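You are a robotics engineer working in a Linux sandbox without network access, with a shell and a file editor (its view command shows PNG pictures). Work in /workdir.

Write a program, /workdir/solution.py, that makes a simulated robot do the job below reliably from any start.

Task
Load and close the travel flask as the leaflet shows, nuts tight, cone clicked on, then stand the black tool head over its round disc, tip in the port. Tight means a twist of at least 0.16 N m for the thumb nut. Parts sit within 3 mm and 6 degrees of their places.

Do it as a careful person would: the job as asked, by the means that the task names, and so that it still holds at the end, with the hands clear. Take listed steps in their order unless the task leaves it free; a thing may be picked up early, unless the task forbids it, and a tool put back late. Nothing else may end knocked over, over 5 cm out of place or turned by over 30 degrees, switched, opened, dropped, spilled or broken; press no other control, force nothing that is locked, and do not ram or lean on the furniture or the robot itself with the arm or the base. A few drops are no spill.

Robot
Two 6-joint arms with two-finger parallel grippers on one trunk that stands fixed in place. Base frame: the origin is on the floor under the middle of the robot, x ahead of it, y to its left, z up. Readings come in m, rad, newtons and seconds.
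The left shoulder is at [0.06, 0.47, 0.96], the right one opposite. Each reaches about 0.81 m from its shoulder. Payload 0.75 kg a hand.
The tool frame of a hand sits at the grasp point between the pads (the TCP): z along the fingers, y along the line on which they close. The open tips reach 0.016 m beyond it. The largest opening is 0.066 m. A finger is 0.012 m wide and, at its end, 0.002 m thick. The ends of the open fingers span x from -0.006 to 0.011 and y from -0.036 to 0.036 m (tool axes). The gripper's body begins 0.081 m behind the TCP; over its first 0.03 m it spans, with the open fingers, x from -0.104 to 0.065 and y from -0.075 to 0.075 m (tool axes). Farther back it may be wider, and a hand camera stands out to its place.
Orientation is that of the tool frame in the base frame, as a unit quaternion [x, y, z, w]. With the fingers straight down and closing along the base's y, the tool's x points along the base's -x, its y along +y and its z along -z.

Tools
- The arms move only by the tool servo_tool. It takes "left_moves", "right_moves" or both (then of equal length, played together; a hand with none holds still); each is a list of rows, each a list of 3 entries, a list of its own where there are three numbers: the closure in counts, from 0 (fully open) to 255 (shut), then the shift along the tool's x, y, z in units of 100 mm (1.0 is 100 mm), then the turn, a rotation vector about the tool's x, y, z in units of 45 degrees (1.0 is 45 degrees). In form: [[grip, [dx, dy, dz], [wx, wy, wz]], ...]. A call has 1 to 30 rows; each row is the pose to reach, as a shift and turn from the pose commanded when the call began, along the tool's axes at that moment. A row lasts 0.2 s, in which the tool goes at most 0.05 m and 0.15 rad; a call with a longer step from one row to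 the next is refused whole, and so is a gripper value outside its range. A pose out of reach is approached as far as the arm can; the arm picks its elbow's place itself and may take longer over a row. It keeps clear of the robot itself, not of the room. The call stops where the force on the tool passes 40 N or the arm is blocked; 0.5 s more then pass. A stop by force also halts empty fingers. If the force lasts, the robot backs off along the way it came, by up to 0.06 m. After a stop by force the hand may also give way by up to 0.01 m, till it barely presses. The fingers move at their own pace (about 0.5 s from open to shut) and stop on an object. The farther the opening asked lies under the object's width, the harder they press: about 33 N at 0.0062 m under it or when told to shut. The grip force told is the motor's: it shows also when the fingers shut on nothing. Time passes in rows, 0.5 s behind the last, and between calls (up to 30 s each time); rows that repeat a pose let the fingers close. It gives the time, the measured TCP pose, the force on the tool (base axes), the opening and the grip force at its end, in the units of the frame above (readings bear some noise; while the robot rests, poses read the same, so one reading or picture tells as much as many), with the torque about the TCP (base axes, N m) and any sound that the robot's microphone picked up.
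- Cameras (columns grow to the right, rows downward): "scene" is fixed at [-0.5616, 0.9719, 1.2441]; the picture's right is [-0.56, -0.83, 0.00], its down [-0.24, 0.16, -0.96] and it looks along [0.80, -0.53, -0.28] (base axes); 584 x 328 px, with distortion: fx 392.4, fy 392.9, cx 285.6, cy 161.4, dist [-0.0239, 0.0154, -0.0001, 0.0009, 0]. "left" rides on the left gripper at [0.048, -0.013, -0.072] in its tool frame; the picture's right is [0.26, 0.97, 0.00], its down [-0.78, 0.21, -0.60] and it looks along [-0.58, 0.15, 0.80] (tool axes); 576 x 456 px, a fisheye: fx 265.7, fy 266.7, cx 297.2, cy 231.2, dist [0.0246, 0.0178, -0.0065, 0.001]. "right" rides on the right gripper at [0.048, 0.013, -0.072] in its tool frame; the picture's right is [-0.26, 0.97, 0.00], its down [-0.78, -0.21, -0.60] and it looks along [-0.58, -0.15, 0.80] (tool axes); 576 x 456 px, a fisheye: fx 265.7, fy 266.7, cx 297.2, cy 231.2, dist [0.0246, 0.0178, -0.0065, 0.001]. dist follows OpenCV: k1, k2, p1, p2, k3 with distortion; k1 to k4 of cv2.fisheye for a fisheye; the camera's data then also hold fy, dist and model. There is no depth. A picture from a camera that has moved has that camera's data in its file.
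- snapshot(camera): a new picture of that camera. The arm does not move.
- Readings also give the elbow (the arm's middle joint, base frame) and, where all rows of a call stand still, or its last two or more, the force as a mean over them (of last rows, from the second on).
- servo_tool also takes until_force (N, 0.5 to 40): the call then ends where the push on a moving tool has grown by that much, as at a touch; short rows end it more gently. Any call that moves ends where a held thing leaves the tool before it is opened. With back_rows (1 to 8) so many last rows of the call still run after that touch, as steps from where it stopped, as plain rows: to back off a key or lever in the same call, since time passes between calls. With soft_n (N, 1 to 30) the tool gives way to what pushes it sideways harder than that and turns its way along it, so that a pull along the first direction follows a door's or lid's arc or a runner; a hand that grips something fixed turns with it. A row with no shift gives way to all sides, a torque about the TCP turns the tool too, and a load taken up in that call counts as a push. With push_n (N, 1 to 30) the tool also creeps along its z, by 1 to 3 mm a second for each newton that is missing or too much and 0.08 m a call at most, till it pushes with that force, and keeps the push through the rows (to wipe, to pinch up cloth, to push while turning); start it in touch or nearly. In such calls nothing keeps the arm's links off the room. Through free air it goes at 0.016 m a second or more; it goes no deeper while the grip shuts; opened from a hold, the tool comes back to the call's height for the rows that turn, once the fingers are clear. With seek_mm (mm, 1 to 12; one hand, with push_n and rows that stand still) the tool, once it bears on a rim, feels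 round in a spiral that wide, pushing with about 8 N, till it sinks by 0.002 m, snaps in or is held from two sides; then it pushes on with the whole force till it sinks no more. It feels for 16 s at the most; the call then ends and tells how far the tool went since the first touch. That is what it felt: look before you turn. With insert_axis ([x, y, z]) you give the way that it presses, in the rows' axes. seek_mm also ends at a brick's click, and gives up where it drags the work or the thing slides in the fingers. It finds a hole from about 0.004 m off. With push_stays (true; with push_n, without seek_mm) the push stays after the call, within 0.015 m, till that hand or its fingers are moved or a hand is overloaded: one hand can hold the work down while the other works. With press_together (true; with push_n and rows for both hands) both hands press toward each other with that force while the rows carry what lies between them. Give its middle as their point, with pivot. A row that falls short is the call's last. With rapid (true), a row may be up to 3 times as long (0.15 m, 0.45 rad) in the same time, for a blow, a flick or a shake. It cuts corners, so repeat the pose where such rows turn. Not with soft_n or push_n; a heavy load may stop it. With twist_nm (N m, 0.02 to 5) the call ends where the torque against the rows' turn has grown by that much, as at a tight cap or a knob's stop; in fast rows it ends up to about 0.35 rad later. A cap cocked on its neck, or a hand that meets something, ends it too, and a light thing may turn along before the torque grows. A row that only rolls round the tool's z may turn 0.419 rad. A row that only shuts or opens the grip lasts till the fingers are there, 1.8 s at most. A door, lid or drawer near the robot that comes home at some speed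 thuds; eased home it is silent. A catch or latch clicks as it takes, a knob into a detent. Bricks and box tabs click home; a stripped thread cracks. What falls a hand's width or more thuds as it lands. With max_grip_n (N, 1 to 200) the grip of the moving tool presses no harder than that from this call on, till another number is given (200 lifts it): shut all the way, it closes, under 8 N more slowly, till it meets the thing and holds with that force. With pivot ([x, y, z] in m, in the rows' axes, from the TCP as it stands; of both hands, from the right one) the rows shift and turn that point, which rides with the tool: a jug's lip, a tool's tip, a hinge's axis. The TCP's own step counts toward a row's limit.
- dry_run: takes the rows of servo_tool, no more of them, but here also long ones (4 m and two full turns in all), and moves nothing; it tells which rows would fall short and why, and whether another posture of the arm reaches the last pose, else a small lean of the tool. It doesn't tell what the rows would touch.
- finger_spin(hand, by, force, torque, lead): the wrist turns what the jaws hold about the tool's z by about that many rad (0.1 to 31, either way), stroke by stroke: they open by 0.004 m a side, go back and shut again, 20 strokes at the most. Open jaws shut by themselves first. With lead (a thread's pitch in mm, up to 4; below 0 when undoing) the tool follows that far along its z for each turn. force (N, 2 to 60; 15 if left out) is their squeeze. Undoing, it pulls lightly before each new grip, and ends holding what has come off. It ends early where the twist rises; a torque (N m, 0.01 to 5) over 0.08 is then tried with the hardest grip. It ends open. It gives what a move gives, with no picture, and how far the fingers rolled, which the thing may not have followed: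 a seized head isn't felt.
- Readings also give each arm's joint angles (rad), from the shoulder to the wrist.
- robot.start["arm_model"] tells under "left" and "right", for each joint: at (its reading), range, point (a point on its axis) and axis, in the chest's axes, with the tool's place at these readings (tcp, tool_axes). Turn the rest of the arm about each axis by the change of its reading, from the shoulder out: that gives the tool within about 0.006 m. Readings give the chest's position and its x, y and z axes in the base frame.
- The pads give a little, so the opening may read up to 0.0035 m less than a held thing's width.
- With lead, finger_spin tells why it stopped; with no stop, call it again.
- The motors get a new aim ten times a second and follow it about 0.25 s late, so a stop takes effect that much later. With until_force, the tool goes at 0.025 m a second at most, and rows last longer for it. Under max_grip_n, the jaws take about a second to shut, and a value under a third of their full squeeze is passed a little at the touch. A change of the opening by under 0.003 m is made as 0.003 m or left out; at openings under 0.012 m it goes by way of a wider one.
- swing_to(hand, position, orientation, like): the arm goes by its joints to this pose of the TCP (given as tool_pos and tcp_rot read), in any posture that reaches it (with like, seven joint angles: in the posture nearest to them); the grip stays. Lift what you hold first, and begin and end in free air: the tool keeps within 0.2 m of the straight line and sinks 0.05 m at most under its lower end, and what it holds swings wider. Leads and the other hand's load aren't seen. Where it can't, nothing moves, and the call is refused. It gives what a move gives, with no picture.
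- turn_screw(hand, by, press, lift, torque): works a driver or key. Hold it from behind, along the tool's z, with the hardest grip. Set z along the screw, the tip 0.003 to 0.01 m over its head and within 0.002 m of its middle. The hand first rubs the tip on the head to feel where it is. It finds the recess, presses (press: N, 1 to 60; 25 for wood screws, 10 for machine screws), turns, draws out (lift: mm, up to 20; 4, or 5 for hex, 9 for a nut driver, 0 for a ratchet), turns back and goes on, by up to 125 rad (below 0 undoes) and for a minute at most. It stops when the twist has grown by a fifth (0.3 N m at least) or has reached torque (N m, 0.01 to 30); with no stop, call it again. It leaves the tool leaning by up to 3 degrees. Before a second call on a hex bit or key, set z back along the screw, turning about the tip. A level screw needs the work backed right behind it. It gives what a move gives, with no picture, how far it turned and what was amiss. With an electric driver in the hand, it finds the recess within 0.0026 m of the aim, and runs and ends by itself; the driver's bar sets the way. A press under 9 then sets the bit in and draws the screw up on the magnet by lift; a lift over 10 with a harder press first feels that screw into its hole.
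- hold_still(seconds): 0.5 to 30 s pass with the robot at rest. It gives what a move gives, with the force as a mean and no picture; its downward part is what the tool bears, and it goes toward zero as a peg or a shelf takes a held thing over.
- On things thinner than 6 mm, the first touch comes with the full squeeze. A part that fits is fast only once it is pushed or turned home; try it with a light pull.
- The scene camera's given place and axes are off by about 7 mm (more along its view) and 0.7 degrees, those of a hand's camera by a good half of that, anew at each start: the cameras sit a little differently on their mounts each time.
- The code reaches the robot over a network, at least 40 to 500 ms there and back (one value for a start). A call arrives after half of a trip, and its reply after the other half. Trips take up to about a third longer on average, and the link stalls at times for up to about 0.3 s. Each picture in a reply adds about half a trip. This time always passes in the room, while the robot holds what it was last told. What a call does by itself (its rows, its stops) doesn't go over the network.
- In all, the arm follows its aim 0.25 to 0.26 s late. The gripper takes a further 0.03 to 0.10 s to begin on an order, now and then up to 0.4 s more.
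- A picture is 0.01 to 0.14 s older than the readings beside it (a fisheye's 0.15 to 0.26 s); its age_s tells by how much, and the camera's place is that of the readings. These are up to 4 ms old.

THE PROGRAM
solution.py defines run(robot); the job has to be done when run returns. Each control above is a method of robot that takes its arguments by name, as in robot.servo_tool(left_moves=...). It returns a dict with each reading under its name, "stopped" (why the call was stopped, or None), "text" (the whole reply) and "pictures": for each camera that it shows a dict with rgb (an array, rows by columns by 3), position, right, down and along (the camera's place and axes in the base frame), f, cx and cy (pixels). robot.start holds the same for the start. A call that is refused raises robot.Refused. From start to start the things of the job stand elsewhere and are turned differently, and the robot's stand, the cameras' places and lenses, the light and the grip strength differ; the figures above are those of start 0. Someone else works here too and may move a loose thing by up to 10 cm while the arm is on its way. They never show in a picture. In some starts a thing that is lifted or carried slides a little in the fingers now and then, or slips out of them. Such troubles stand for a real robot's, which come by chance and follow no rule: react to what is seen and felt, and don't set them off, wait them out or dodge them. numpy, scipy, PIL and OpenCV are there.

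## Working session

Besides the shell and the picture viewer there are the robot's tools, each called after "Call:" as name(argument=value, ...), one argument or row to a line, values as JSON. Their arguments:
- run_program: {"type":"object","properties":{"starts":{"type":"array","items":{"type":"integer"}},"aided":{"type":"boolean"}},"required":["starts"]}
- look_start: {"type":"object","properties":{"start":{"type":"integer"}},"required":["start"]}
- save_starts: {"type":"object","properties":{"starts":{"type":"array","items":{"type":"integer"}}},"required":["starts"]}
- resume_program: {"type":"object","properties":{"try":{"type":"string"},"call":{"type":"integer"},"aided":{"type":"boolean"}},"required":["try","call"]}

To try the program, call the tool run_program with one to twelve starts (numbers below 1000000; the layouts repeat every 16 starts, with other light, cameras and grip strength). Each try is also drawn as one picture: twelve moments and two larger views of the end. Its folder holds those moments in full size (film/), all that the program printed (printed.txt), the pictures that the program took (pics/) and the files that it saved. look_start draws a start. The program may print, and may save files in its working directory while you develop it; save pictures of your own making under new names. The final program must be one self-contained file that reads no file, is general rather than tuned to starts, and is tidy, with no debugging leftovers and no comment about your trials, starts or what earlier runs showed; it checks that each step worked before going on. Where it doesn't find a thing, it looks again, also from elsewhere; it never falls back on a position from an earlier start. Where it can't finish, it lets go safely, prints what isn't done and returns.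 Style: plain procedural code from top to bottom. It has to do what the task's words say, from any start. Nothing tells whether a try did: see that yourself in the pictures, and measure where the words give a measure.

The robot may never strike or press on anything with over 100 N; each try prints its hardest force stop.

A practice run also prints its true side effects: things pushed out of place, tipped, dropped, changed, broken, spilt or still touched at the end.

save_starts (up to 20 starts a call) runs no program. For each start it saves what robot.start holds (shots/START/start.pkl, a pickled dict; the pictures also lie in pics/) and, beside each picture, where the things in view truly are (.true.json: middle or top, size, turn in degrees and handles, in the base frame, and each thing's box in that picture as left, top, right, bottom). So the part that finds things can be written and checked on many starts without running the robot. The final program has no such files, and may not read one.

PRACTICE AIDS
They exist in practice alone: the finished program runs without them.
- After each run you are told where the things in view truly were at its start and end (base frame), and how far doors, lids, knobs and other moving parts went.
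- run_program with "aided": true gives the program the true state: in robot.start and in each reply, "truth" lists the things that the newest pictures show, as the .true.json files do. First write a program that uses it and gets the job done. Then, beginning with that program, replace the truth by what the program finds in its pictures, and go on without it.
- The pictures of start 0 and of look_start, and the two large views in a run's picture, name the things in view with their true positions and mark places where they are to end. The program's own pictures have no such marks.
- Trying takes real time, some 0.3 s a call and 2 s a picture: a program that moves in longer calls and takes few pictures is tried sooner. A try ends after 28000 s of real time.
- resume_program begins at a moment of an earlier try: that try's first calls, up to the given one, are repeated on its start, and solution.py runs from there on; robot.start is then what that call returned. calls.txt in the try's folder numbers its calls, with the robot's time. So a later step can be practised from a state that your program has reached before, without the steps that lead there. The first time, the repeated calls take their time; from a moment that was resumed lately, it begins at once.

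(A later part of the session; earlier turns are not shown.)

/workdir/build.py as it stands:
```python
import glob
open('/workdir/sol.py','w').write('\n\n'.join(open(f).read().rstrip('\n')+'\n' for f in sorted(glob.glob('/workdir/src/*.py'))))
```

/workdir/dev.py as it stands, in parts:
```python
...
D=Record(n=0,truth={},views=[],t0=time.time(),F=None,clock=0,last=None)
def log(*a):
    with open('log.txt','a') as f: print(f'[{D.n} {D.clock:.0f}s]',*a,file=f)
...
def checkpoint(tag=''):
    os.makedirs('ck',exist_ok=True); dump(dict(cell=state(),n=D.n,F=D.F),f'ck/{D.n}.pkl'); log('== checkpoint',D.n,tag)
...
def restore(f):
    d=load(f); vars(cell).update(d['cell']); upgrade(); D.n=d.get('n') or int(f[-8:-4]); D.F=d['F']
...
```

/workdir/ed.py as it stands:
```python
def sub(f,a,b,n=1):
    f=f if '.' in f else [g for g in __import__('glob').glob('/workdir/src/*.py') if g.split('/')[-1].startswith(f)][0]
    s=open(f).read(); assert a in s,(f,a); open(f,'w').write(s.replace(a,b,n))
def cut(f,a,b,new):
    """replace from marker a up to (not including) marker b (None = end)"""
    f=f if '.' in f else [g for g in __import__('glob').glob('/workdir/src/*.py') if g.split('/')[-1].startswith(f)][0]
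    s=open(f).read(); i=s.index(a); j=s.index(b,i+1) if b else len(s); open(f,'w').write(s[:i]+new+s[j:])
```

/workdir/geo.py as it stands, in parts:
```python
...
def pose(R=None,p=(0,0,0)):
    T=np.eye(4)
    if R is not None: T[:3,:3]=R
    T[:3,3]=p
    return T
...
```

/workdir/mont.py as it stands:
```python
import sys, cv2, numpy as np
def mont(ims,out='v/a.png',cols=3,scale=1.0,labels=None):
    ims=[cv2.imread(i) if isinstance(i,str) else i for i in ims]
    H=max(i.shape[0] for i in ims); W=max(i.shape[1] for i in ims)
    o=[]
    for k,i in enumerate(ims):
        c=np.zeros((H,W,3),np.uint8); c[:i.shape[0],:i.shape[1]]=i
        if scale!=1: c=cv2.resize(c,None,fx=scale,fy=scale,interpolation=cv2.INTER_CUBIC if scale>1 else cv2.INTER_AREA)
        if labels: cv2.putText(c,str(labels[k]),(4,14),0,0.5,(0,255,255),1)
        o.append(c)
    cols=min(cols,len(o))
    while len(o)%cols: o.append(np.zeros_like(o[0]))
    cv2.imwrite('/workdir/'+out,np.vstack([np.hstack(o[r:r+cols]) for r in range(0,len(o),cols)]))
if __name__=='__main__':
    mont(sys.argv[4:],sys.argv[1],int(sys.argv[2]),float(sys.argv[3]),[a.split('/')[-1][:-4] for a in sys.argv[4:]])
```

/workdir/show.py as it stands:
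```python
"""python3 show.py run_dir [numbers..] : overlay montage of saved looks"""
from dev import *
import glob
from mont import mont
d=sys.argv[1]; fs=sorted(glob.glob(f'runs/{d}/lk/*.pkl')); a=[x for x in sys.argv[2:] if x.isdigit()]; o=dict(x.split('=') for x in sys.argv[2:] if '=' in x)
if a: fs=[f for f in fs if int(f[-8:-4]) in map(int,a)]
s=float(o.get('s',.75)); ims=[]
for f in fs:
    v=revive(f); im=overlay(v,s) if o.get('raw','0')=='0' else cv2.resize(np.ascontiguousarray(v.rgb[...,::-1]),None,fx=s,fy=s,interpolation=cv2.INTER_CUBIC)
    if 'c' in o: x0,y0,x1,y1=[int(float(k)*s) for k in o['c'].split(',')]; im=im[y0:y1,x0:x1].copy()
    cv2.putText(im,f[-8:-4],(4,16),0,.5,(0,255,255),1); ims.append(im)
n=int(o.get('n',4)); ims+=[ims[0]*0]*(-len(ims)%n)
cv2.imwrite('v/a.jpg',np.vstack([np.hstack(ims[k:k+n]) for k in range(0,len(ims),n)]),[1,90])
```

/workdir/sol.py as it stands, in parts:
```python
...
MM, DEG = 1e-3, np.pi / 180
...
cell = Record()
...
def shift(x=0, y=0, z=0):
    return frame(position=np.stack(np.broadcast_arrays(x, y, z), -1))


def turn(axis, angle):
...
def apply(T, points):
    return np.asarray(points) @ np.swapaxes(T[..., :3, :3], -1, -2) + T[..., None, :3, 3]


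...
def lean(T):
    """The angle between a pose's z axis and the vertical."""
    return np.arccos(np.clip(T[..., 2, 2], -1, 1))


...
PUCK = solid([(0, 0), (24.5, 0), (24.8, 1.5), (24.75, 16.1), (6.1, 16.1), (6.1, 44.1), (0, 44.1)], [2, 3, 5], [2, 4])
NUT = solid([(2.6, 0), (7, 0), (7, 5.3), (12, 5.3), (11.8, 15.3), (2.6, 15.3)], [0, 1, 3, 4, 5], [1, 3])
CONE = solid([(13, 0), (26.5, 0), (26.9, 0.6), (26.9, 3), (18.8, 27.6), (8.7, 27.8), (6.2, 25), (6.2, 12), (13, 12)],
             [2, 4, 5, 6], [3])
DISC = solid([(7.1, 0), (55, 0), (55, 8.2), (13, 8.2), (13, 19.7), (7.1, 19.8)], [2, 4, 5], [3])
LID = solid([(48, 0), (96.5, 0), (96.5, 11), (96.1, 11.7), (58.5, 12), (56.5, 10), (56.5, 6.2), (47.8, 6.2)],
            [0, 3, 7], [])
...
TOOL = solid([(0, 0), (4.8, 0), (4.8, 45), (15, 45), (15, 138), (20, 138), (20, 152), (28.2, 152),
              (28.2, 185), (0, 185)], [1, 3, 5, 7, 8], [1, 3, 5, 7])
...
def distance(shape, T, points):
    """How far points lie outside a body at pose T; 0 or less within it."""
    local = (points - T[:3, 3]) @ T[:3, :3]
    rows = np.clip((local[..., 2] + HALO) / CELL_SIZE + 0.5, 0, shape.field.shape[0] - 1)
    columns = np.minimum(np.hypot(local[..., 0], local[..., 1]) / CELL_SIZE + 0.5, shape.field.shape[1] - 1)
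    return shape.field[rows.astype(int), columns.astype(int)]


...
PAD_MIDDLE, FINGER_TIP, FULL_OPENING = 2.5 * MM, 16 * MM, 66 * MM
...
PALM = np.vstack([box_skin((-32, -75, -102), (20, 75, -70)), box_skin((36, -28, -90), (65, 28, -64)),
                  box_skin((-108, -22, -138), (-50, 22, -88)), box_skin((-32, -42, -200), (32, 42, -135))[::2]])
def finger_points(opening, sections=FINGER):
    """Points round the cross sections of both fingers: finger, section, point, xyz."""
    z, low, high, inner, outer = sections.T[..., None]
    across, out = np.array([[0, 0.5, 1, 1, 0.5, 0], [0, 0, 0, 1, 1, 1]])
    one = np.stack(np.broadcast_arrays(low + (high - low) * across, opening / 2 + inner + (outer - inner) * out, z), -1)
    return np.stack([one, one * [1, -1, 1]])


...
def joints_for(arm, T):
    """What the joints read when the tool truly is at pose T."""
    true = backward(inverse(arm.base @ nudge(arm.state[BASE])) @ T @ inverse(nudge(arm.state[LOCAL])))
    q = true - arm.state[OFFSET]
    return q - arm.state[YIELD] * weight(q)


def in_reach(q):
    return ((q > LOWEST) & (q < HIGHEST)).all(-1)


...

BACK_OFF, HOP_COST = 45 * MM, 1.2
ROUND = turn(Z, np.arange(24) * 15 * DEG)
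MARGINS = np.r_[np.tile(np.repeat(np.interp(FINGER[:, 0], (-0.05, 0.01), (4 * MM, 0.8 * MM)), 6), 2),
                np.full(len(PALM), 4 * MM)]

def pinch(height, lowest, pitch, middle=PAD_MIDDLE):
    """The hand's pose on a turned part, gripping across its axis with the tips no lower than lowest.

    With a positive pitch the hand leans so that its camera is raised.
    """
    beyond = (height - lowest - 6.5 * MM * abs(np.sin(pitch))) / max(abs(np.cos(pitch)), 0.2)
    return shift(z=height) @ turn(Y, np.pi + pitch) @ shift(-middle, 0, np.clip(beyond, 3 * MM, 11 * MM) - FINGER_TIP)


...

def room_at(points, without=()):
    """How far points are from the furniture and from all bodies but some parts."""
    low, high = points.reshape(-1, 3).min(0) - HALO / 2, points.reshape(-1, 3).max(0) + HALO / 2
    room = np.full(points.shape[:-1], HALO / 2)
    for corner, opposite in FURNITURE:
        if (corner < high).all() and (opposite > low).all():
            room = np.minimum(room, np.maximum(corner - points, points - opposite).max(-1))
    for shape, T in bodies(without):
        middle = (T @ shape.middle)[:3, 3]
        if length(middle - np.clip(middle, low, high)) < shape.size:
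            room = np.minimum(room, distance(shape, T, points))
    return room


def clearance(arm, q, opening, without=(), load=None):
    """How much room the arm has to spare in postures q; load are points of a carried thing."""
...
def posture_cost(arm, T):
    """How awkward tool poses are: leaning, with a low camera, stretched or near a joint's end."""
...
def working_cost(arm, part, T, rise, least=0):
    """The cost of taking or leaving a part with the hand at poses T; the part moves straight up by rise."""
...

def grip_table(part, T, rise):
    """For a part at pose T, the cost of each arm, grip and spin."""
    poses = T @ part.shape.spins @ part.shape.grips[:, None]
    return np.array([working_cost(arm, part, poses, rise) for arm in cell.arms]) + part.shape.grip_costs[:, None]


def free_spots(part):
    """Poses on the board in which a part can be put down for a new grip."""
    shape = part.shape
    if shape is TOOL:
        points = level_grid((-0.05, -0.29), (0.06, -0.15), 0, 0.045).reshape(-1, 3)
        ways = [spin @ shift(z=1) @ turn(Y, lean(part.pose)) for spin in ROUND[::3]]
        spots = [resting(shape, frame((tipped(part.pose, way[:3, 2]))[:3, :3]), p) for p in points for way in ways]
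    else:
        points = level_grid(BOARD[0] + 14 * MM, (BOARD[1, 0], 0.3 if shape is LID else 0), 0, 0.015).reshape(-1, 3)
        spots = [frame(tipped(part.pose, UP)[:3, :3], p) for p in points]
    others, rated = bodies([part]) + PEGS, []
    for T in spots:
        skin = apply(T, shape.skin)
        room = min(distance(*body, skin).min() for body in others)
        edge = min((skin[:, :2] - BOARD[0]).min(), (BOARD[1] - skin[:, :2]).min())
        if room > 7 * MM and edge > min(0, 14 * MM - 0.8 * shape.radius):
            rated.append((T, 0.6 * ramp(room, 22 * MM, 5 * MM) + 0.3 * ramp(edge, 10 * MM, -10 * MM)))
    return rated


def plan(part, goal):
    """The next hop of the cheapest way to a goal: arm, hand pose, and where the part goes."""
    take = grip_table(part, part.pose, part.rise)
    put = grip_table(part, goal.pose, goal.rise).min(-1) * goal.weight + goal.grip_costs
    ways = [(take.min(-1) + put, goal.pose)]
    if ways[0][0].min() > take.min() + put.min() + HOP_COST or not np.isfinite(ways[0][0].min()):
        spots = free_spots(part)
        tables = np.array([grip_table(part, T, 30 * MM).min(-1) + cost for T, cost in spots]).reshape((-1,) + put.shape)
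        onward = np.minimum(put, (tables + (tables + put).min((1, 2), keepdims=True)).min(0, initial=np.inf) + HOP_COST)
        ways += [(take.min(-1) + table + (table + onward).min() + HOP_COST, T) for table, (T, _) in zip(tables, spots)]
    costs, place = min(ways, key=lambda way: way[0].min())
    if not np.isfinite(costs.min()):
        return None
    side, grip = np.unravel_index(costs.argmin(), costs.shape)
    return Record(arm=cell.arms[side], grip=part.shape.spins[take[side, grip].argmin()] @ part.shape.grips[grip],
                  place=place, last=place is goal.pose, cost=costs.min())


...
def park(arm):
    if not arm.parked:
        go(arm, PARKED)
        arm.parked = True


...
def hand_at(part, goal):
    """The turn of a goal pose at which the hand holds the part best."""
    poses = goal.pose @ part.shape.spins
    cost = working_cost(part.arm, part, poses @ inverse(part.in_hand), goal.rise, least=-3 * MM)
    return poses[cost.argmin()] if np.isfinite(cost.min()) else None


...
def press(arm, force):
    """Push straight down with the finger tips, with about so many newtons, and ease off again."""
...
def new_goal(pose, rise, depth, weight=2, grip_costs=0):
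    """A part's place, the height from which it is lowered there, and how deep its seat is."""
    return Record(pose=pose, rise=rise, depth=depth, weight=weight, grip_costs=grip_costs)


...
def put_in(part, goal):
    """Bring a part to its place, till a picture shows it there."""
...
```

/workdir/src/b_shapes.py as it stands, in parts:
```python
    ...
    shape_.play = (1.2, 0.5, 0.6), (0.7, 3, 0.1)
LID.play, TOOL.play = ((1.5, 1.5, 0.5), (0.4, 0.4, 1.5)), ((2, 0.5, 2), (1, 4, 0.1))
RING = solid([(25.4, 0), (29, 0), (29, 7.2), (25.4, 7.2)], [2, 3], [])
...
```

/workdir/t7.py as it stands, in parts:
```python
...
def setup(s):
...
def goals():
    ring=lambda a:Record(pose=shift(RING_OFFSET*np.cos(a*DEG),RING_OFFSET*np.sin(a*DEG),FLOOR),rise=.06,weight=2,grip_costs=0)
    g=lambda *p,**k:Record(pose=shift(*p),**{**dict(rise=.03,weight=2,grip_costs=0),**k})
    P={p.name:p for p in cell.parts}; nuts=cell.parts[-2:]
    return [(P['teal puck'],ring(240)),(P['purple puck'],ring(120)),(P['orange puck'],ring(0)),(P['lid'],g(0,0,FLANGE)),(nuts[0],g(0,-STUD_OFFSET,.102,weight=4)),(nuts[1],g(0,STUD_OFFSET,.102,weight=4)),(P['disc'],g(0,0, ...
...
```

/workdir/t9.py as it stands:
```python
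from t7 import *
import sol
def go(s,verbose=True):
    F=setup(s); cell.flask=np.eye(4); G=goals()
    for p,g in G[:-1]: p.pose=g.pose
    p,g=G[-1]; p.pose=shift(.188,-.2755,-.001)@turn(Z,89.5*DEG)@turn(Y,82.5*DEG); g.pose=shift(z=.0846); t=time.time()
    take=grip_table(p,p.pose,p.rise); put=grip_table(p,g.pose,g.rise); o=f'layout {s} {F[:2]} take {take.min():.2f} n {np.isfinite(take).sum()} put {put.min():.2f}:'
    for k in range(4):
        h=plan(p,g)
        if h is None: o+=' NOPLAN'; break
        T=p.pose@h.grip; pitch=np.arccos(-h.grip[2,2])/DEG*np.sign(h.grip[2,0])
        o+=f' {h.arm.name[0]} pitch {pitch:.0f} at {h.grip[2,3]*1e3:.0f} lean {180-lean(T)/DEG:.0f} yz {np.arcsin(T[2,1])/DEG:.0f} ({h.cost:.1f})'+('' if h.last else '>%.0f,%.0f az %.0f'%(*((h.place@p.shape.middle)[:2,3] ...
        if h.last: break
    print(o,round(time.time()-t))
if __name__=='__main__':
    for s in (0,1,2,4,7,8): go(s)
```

```bash
cd /workdir && cat > t10.py <<'EOF'
from t7 import *
import sol
for s in (0,2,4,8):
    F=setup(s); G=goals()
    for p,g in G[:-1]: p.pose=g.pose
    p,g=G[-1]; p.pose=shift(.188,-.2755,-.002)@turn(Z,89.5*DEG)@turn(Y,82*DEG)
    Zs=np.array([105,120]); Ps=np.arange(30,151,10); Ss=np.arange(0,360,5)
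    for arm in cell.arms:
      for skew in (0,15,25):
        out=[]
        for z in Zs:
          for side in(1,-1):
           for sk in {skew,-skew}:
            for pi in Ps:
                T=p.pose@turn(Z,Ss*DEG)@shift(z=z*MM)@turn(Y,np.pi+side*pi*DEG)@turn(Z,sk*DEG)@shift(-PAD_MIDDLE,0,7*MM-FINGER_TIP)
                c,q=posture_cost(arm,T); up=joints_for(arm,shift(z=.03)@T); ok=np.isfinite(c)&in_reach(up+[0,0,.08,0,0,0])
                if ok.any():
                    op=.042+skew*.0003; sp=clearance(arm,q[ok],op,[p]); k=sp.argmax(); t=T[ok][k]
                    pts=np.vstack([finger_points(op).reshape(-1,3),PALM]); r=room_at(apply(t,pts),[p])-MARGINS; own=(distance(TOOL,p.pose,apply(t,pts))).min()
                    out.append((sp[k]*1e3,z,side*pi,sk,180-lean(t)/DEG,np.arcsin(t[2,1])/DEG,own*1e3,str(pts[r.argmin()]*1e3),str(apply(t,pts)[r.argmin()]*1e3)))
        out.sort(reverse=True); 
        if out: print(s,arm.name,' | '.join('%.1f z%d p%d sk%d lean%.0f yz%.0f own%.0f %s %s'%o for o in out[:2]))
EOF
OMP_NUM_THREADS=1 python3 t10.py | sed 's/  */ /g'
```

```text
0 left 5.1 z120 p50 sk0 lean37 yz20 own-2 [ 9. -23.5 16. ] [ 170.24 -153.67 -2.07] | 4.0 z120 p-50 sk0 lean37 yz-20 own-4 [-32. -75. -70.] [246.99 -89.3 86.53]
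0 left 7.5 z120 p50 sk-15 lean37 yz12 own-6 [ 9. -25.75 16. ] [ 165.81 -159.29 0.28] | 7.5 z120 p-50 sk-15 lean37 yz-12 own-9 [-4. 25.75 16. ] [ 165.81 -159.29 0.28]
0 left 8.0 z120 p40 sk-25 lean47 yz7 own-11 [ 32. -42. -156.67] [102.21 -34.11 101.41] | 7.6 z120 p50 sk-25 lean39 yz10 own-10 [ 9. -27.25 16. ] [ 164.84 -163.35 0.42]
0 right 3.4 z120 p-130 sk0 lean53 yz-25 own6 [ 9. 23.5 16. ] [ 171.79 -154.41 -3.76] | 2.9 z105 p-130 sk0 lean51 yz-20 own6 [ 9. 23.5 16. ] [ 170.1 -169.47 -4.29]
0 right 6.9 z120 p-130 sk15 lean53 yz-13 own4 [ 9. 25.75 16. ] [ 167.19 -149.53 -0.34] | 6.7 z105 p-130 sk15 lean51 yz-8 own5 [ 9. 25.75 16. ] [ 165.76 -164.64 -0.47]
0 right 10.1 z120 p-130 sk25 lean53 yz-5 own1 [ 65. 28. -64.] [ 129.94 -236.99 6.06] | 7.9 z105 p-130 sk25 lean53 yz-5 own2 [ 32. -42. -200.] [ 154.92 -356.11 117.91]
2 right -2.5 z105 p-120 sk0 lean54 yz-40 own6 [ 9. 23.5 16. ] [ 176.9 -170.43 -9.71] | -3.3 z105 p-110 sk0 lean52 yz-44 own6 [ 9. 23.5 16. ] [ 178.51 -171.93 -10.52]
2 right -2.4 z105 p-120 sk15 lean58 yz-34 own5 [ 9. 25.75 16. ] [ 174.34 -164.41 -9.56] | -2.9 z105 p-110 sk15 lean52 yz-35 own5 [ 9. 25.75 16. ] [ 174.74 -165.42 -10.11]
2 right -1.6 z105 p-120 sk25 lean58 yz-26 own3 [ 65. 28. -64.] [ 122.79 -244.45 -5.55] | -1.6 z105 p-110 sk25 lean52 yz-29 own4 [ 9. 27.25 16. ] [ 172.89 -160.62 -8.79]
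4 right 0.7 z120 p-120 sk0 lean51 yz-35 own6 [ 9. 23.5 16. ] [ 175.14 -155.72 -6.5 ] | -0.0 z120 p120 sk0 lean51 yz35 own6 [-32. -75. -70.] [ 97.66 -224.43 3.95]
4 right 2.6 z120 p-120 sk15 lean51 yz-24 own4 [ 9. 25.75 16. ] [ 170.71 -149.93 -4.61] | 2.2 z105 p-120 sk15 lean48 yz-20 own5 [ 9. 25.75 16. ] [ 168.9 -165. -5.03]
4 right 4.8 z120 p-120 sk25 lean51 yz-17 own0 [ 9. 27.25 16. ] [ 168.52 -145.64 -2.36] | 4.6 z105 p-120 sk25 lean48 yz-13 own3 [ 9. 27.25 16. ] [ 166.86 -160.74 -2.6 ]
8 left -5.5 z120 p-60 sk0 lean47 yz-44 own0 [ -32. 42. -156.67] [ 70.99 -52.31 89.36] | -6.5 z120 p60 sk0 lean47 yz44 own2 [ 32. -42. -156.67] [ 69.19 -56.83 90.51]
8 left -5.0 z120 p60 sk-15 lean47 yz38 own-2 [ 32. -42. -156.67] [ 60.51 -66.91 88.89] | -5.0 z120 p-60 sk-15 lean47 yz-38 own-5 [ -32. 42. -156.67] [ 61.34 -62.41 86.88]
8 left -5.0 z120 p60 sk25 lean47 yz47 own-5 [ 10.67 -42. -156.67] [ 72.83 -61.53 96.68] | -5.0 z120 p60 sk-25 lean47 yz33 own-5 [ 32. -42. -156.67] [ 55.74 -74.48 89.24]
```

```bash
cd /workdir && cat > t10.py <<'EOF'
from t7 import *
import sol
for s in (2,8):
    F=setup(s); G=goals()
    for p,g in G[:-1]: p.pose=g.pose
    p,g=G[-1]; p.pose=shift(.188,-.2755,-.002)@turn(Z,89.5*DEG)@turn(Y,82*DEG)
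    Ps=np.arange(30,151,6); Ss=np.arange(0,360,3)
    for arm in cell.arms:
     for z in (35,56,70,85,100,120):
      for skew in (0,12):
        out=[]
        if 1:
          for side in(1,-1):
           for sk in {skew,-skew}:
            for pi in Ps:
                T=p.pose@turn(Z,Ss*DEG)@shift(z=z*MM)@turn(Y,np.pi+side*pi*DEG)@turn(Z,sk*DEG)@shift(-PAD_MIDDLE,0,4*MM-FINGER_TIP)
                c,q=posture_cost(arm,T); up=joints_for(arm,shift(z=.03)@T); ok=np.isfinite(c)&in_reach(up+[0,0,.08,0,0,0])
                if ok.any():
                    op=(.039 if z>45 else .018)+skew*.0003; sp=clearance(arm,q[ok],op,[p]); k=sp.argmax(); t=T[ok][k]
                    pts=np.vstack([finger_points(op).reshape(-1,3),PALM]); r=room_at(apply(t,pts),[p])-MARGINS; own=(distance(TOOL,p.pose,apply(t,pts))).min()
                    out.append((sp[k]*1e3,z,side*pi,sk,180-lean(t)/DEG,np.arcsin(t[2,1])/DEG,own*1e3,str(pts[r.argmin()]*1e3),str(apply(t,pts)[r.argmin()]*1e3)))
        out.sort(reverse=True); 
        if out and out[0][0]>-8: print(s,arm.name,' | '.join('%.1f z%d p%d sk%d lean%.0f yz%.0f own%.0f %s %s'%o for o in out[:1]))
EOF
OMP_NUM_THREADS=1 python3 t10.py | sed 's/  */ /g'
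```

```text
2 right -0.7 z35 p-90 sk0 lean37 yz-36 own-2 [ 9. 11.5 16. ] [ 181.31 -245.83 -7.93]
2 right -1.1 z35 p-114 sk12 lean41 yz-20 own0 [ 9. 13.3 16. ] [ 177.83 -240.85 -8.33]
2 right -3.9 z56 p-114 sk0 lean43 yz-30 own5 [ 9. 22. 16.] [ 172.56 -221.89 -11.1 ]
2 right -2.7 z56 p-120 sk12 lean48 yz-22 own5 [ 9. 23.8 16. ] [ 169.26 -216.89 -9.87]
2 right -2.4 z70 p-108 sk0 lean42 yz-33 own5 [ 9. 22. 16.] [ 173.3 -208.6 -9.64]
2 right -1.5 z70 p-126 sk12 lean54 yz-24 own4 [ 9. 23.8 16. ] [ 170.19 -202.48 -8.75]
2 right -1.1 z85 p108 sk0 lean44 yz36 own5 [ -4. -22. 16.] [ 174.33 -193.65 -8.32]
2 right -0.4 z85 p-126 sk12 lean56 yz-27 own4 [ 9. 23.8 16. ] [ 171.23 -187.51 -7.6 ]
2 right 0.2 z100 p108 sk0 lean46 yz39 own5 [ -4. -22. 16.] [ 175.41 -178.7 -6.95]
2 right 0.7 z100 p-120 sk12 lean53 yz-30 own4 [ 9. 23.8 16. ] [ 172.38 -172.95 -6.53]
2 right -1.2 z120 p-114 sk0 lean54 yz-44 own5 [ 20. 75. -70.] [ 87.65 -203.94 2.79]
2 right 1.7 z120 p-114 sk12 lean54 yz-37 own4 [ 9. 23.8 16. ] [ 174.64 -153.37 -5.46]
8 left -6.5 z100 p54 sk12 lean54 yz54 own4 [ 32. -42. -156.67] [ 79.06 -53.46 74.32]
8 left -6.5 z120 p60 sk0 lean50 yz47 own2 [ 10.67 -42. -156.67] [ 56.13 -73.87 90.6 ]
8 left -4.5 z120 p66 sk-12 lean49 yz44 own0 [ 32. -42. -156.67] [ 49.7 -78.02 88.74]
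8 right -1.3 z35 p-114 sk0 lean41 yz-27 own3 [ 9. 11.5 16. ] [ 180.89 -243.54 -8.46]
8 right -1.1 z35 p-114 sk12 lean41 yz-20 own0 [ 9. 13.3 16. ] [ 177.83 -240.85 -8.33]
8 right -3.9 z56 p-114 sk0 lean43 yz-30 own5 [ 9. 22. 16.] [ 172.56 -221.89 -11.1 ]
8 right -2.5 z56 p-126 sk12 lean52 yz-21 own5 [ 9. 23.8 16. ] [ 169.22 -216.48 -9.72]
8 right -3.0 z70 p-120 sk0 lean49 yz-33 own5 [ 9. 22. 16.] [ 173.8 -207.2 -10.2]
8 right -1.5 z70 p-126 sk12 lean54 yz-24 own4 [ 9. 23.8 16. ] [ 170.19 -202.48 -8.75]
8 right -2.4 z85 p-120 sk0 lean53 yz-39 own5 [ 9. 22. 16.] [ 175.85 -192.16 -9.55]
8 right -1.4 z85 p-120 sk12 lean53 yz-30 own4 [ 9. 23.8 16. ] [ 172.25 -187.81 -8.62]
```

```bash
cd /workdir && python3 - <<'EOF'
from ed import *
cut('f','def pinch','def room_at','''def pinch(height, beyond, pitch, skew=0, middle=PAD_MIDDLE):
    """The hand's pose on a turned part, gripping across its axis at a height, the tips so far beyond it.

    With a positive pitch the hand leans so that its camera is raised. With a skew the fingers turn
    the part as they close.
    """
    return shift(z=height) @ turn(Y, np.pi + pitch) @ turn(Z, skew) @ shift(-middle, 0, beyond - FINGER_TIP)


def pinch_over(height, lowest, pitch, **options):
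    """The same, as deep as keeps the finger tips over the lowest height."""
    beyond = (height - lowest - 6.5 * MM * abs(np.sin(pitch))) / np.cos(pitch)
    return pinch(height, np.clip(beyond, 3 * MM, 11 * MM), pitch, **options)


def allow_grips(shape, width, room, grips, spins=ROUND):
    """Give a shape its grips, each a pose of the hand and a cost, and the turns that leave it alike."""
    shape.width, shape.opening, shape.spins = width * MM, min(width * MM + room * MM, FULL_OPENING), spins
    shape.grips, shape.grip_costs = (np.array(column) for column in zip(*grips))


PITCHES = np.array([-52, -46, -40, -32, -24, -16, -8, 0, 8, 16, 24, 31, 37]) * DEG
allow_grips(PUCK, 12.2, 14, [(pinch_over(37.5 * MM, 28 * MM, p), 0) for p in PITCHES])
allow_grips(NUT, 24, 12, [(pinch_over(10.5 * MM, 4 * MM, p, middle=PAD_MIDDLE * (p != 0)), 0) for p in PITCHES])
allow_grips(DISC, 25.8, 14, [(pinch_over(16 * MM, 10.8 * MM, p), 0) for p in PITCHES])
allow_grips(CONE, 53.5, 13, [(pinch_over(8 * MM, 2.5 * MM, p), 0) for p in PITCHES])
allow_grips(LID, 48.2, 16, [(turn(Z, a * DEG) @ shift(y=side * 72.6 * MM) @ pinch_over(5 * MM, 1 * MM, p * DEG), 0)
                            for side in (-1, 1) for a in (-32 * side, -48 * side) for p in (-15, 0, 15)], ROUND[::12])
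# The tool head is held near its centre of mass; the shallow grips nearer its tip only serve to draw it closer.
allow_grips(TOOL, 30, 11, [(pinch(z * MM, 9 * MM, side * p * DEG), ((130 - z) / 45) ** 2) for side in (-1, 1)
                           for z, p in ((106, 52), (112, 62), (117, 72), (122, 81), (124, 90), (124, 102), (124, 114))]
            + [(pinch(z * MM, 5.5 * MM, side * p * DEG, skew * DEG), 2 + (120 - z) / 40) for side in (-1, 1)
               for z, p in ((120, 118), (100, 112), (100, 122), (84, 120), (70, 126)) for skew in (-12, 12)],
            turn(Z, np.arange(72) * 5 * DEG))


''')
cut('f','def grip_table','def free_spots','''def grip_table(part, T, rise, least=0, spins=None):
    """For a part at pose T, the cost of each arm, grip and spin."""
    poses = T @ (part.shape.spins if spins is None else spins) @ part.shape.grips[:, None]
    return np.array([working_cost(arm, part, poses, rise, least) for arm in cell.arms]) + part.shape.grip_costs[:, None]


''')
sub('f','''    take = grip_table(part, part.pose, part.rise)
''','''    take = grip_table(part, part.pose, part.rise)
    if not np.isfinite(take.min()):
        take = grip_table(part, part.pose, part.rise, BRUSHING)
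''')
sub('f','''        spots = free_spots(part)
        tables = np.array([grip_table(part, T, 30 * MM).min(-1) + cost for T, cost in spots]).reshape((-1,) + put.shape)
''','''        spots, spins = free_spots(part), part.shape.spins[::len(part.shape.spins) // 25 + 1]
        tables = np.array([grip_table(part, T, 30 * MM, 0, spins).min(-1) + cost for T, cost in spots])
        tables = tables.reshape((-1,) + put.shape)
''')
sub('f','BACK_OFF, HOP_COST = 45 * MM, 1.2','BACK_OFF, BRUSHING, HOP_COST = 45 * MM, -3.5 * MM, 1.2')
sub('i','least=-3 * MM','least=BRUSHING')
sub('b','((2, 0.5, 2), (1, 4, 0.1))','((2, 1, 2), (4, 6, 0.1))')
sub('t9.py','g.pose=shift(z=.0846)','g.pose=shift(z=.0846); g.grip_costs=TOOL.grip_costs*3')
EOF
python3 build.py; OMP_NUM_THREADS=1 python3 t9.py
```

```text
layout 0 [0.41 0.18] take 1.57 n 37 put 1.01: l pitch 72 at 117 lean 36 yz 35 (2.9) 1
layout 1 [0.41 0.08] take 0.38 n 80 put 1.03: r pitch 81 at 121 lean 35 yz 35 (2.2) 1
layout 2 [0.52 0.08] take 5.51 n 1 put 1.05: r pitch -122 at 97 lean 55 yz -31 (11.5)>-5,-245 az 90 r pitch 81 at 121 lean 2 yz 0 (1.2) 2
layout 4 [0.47 0.13] take 3.16 n 13 put 1.03: r pitch 118 at 113 lean 49 yz 27 (7.9)>-5,-245 az -45 r pitch 81 at 121 lean 2 yz 0 (1.2) 3
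layout 7 [0.47 0.08] take 1.02 n 50 put 1.04: r pitch 114 at 119 lean 40 yz 25 (3.6)>-5,-245 az -90 r pitch 81 at 121 lean 2 yz -1 (1.1) 3
layout 8 [0.47 0.18] take inf n 0 put 1.02: r pitch -126 at 66 lean 55 yz -26 (14.3)>-5,-245 az 90 r pitch 81 at 121 lean 10 yz 10 (1.5) 3
```

```bash
cd /workdir
cat > exp.py <<'EOF'
from dev import *
def run(robot):
    restore('/workdir/runs/022_start2/ck/395.pkl'); cell.robot=robot
    lid,disc,teal,purple,orange,tool,cone,*nuts=cell.parts
    put_in(tool,new_goal(cone.pose@shift(z=27.6*MM-45*MM),70*MM,45*MM,1,TOOL.grip_costs*3)); checkpoint('tool'); log(D.truth['tool head'])
    for a in cell.arms: park(a)
    log([k for k in D.last])
EOF
python3 build.py
```

```text
(no output)
```

Call:
resume_program(
  try="022_start2",
  call=395,
  aided=true,
)

```text
start 2: the program ran to its end; ended at 947 s after 57 calls; force stops 0; side effects: none; picture: runs/023_start2/film.png
truly, at the start (base frame, m): orange mini puck middle [0.515, -0.26, 0.83], turned -90.0 degrees; purple mini puck middle [0.582, -0.218, 0.83], turned 81.0 degrees; teal mini puck middle [0.406, -0.282, 0.83], turned 167.0 degrees; small ring lid middle [0.515, 0.305, 0.814], turned -90.0 degrees; small round disc middle [0.56, -0.105, 0.818], turned -90.0 degrees; tool head middle [0.705, -0.104, 0.825], turned 147.0 degrees; thumb nut middle [0.413, -0.157, 0.815], turned -52.0 degrees; thumb nut middle [0.467, -0.197, 0.815], turned -90.0 degrees; port cone middle [0.447, -0.075, 0.821], turned -90.0 degrees; travel flask middle [0.515, 0.08, 0.864], turned -90.0 degrees; flask board middle [0.515, 0.055, 0.808], turned -90.0 degrees; x-ray lamp middle [0.663, -0.4, 0.885], turned -90.0 degrees; right shutter lamp middle [0.649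, -0.476, 0.885], turned -90.0 degrees; left shutter lamp middle [0.702, -0.323, 0.885], turned -90.0 degrees; left mirror knob middle [0.79, -0.338, 1.039], turned to 0.0 degrees (shut -150.0, open 150.0)
truly, at the end (base frame, m): orange mini puck middle [0.515, -0.26, 0.83], turned -90.0 degrees; purple mini puck middle [0.581, -0.218, 0.83], turned 81.0 degrees; teal mini puck middle [0.406, -0.282, 0.83], turned 167.0 degrees; small ring lid middle [0.514, 0.077, 0.902], turned -91.0 degrees; small round disc middle [0.514, 0.076, 0.912], turned -120.0 degrees; tool head middle [0.518, 0.074, 0.985], turned 147.0 degrees; thumb nut middle [0.513, -0.005, 0.915], turned 114.0 degrees; thumb nut middle [0.467, -0.197, 0.815], turned -90.0 degrees; port cone middle [0.514, 0.076, 0.924], turned -60.0 degrees; flask leaflet middle [0.532, 0.642, 0.933], turned -94.0 degrees; right shutter lamp middle [0.649, -0.476, 0.885], turned -90.0 degrees; cream cable tag middle [0.468, -0.654, 0.834], turned to -0.0 degrees (shut -70.0, open 70.0); yellow cable tag middle [0.481, -0.648, 0.825], turned to 0.0 degrees (shut -70.0, open 70.0); x-ray lamp middle [0.663, -0.4, 0.885], turned -90.0 degrees; small spot lamp middle [0.698, -0.616, 0.943], turned -90.0 degrees
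truly, parts that move: left mirror knob turns from -150 (shut) to 150 (open) degrees: 0 at the start, 0 to 0 on the way, 0 at the end; right shutter button slides from 0 (shut) to 3 (open) mm: -0 at the start, -0 to -0 on the way, -0 at the end; scan button slides from 0 (shut) to 3 (open) mm: -0 at the start, -0 to -0 on the way, -0 at the end; left shutter button slides from 0 (shut) to 3 (open) mm: -0 at the start, -0 to -0 on the way, -0 at the end; cream cable tag turns from -70 (shut) to 70 (open) degrees: -0 at the start, -0 to -0 on the way, -0 at the end; yellow cable tag turns from -70 (shut) to 70 (open) degrees: 0 at the start, 0 to 0 on the way, 0 at the end; voltage dial turns from 0 (shut) to 270 (open) degrees: 270 at the start, 270 to 270 on the way, 270 at the end
calls 452 clock 946.5 cpu 5
```

```bash
cd /workdir && ./L 50 "" 230
```

```text
395 plan tool head right last False cost 10.75 to [104.8 -264.8 8.7] lean 48
402 refit tool head [185.2 -274.9 1.8] lean 82.6 az 88 sup 0.57 col 0.72 n 209 chg [-2.7 -2.5 0.5 -0.4 0.7 0. ] | true-est [1.8 -0.8 3.4] tilt 83
405 refit tool head [184.9 -275.6 1.2] lean 82.4 az 88 sup 0.53 col 0.53 n 193 chg [-0.2 0.5 -0.8 0.3 -0.1 0. ] | true-est [2.2 -0.1 3.5] tilt 83
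406 grip tool head [-0.9 0.5 0.4 0.1 -0.2 0.1]
410 in hand tool head [185.3 -280.8 4.2] lean 76.6 az 82 sup 0.28 col 0.11 n 120 chg [-5.2 3.3 -1.9 2.4 3.1 0. ] | true-est [-12.7 6.6 -5.6] tilt 85
413 in hand tool head [94. -270.4 22.6] lean 75.4 az 129 sup 0.22 col 0.03 n 117 chg [-7.6 -10.9 2.5 -6.6 5.9 0. ] | true-est [-11.2 -11.8 -1.9] tilt 90
415 sunk tool head [3.5 1. -3.2 0.1 0.3 -0.6]
415 force tool head [1.1 -1.8 7.4]
417 plan tool head right last True cost 1.97 to [-1.6 -3.2 84.6] lean 14
420 refit tool head [110. -271.2 15.1] lean 86.5 az 135 sup 0.34 col 0.33 n 205 chg [4. -0.6 -4. 0.3 -4.6 -0. ] | true-est [-11.2 -5.5 2.2] tilt 83
420 search tool head [93.6 -279.2 9.3] lean 82.6 az 134 sup 0.54 col 0.61 n 203
420 plan tool head right last True cost 1.97 to [-1.6 -3.2 84.6] lean 12
423 refit tool head [93.6 -279.6 9.3] lean 82.7 az 134 sup 0.55 col 0.62 n 191 chg [-0.1 -0.3 -0.3 -0.1 -0.1 -0. ] | true-est [3.6 2.1 1.9] tilt 83
426 refit tool head [93.6 -279.4 9.1] lean 82.5 az 134 sup 0.52 col 0.71 n 157 chg [-0.1 0.3 0.2 0.1 0.1 0. ] | true-est [3.6 1.9 1.9] tilt 83
427 grip tool head [0.9 -0.1 -0.8 0.1 -0.2 -0.2]
431 in hand tool head [91. -279.9 32.2] lean 82.2 az 133 sup 0.58 col 0.84 n 99 chg [0.4 -0.4 0.1 -0.2 -0.2 -0. ] | true-est [3.9 1.3 1.3] tilt 83
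435 in hand tool head [0.9 -4.4 147.7] lean 0.6 az 84 sup 0.61 col 0.40 n 96 chg [-0. 0.2 0.1 0. 0. 0. ] | true-est [4. -2.6 -0.2] tilt 1
438 in hand tool head [-0. -4.7 129.4] lean 0.6 az 129 sup 0.58 col 0.42 n 97 chg [0.2 0.1 -0.1 0.1 -0.1 -0. ] | true-est [3.7 -3.1 -0.9] tilt 1
438 hover tool head [1.6 -1.4]
441 in hand tool head [-2.5 -4.9 128. ] lean 0.7 az 79 sup 0.62 col 0.43 n 96 chg [0.6 0.5 -0. 0.2 -0.2 -0. ] | true-est [3.2 -2.3 -0.5] tilt 1
441 hover tool head [-0.8 -1.7]
444 in hand tool head [-1. -3.1 133.9] lean 0.4 az -168 sup 0.57 col 0.42 n 97 chg [-0.8 -0.6 0.2 -0.2 0.3 0. ] | true-est [3.6 -2.7 -0.4] tilt 0
444 hover tool head [0.6 0.1]
446 sunk tool head [-0.9 0.6 0. -0.1 0.5 -0. ]
446 force tool head [3.8 2.5 3.6]
450 refit tool head [-1. -0.8 84.1] lean 0.7 az -98 sup 0.67 col 0.80 n 165 chg [-1.6 -0.2 -0.5 0.1 0.3 0. ] | true-est [4.2 -4. 0.4] tilt 0
450 == checkpoint 450 tool
450 [{'name': 'tool head', 'centre': [0.518, 0.074, 0.985], 'size': [0.066, 0.057, 0.185], 'yaw': 147.0, 'tilt': 0, 'foot_top_z': [0.892, 1.077]}]
452 ['stopped', 'text', 'clock', 'left_tool_pos', 'left_tcp_rot', 'left_wrist_force', 'left_mean force', 'left_ft_torque', 'left_width', 'left_gripper_force', 'left_joint angles', 'left_elbow', 'right_tool_pos', 'right_tcp_rot', '
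```

```bash
cd /workdir && python3 show.py 023_start2 n=4 s=0.7 402 405 410 413 420 431 444 450
```

```text
(no output)
```

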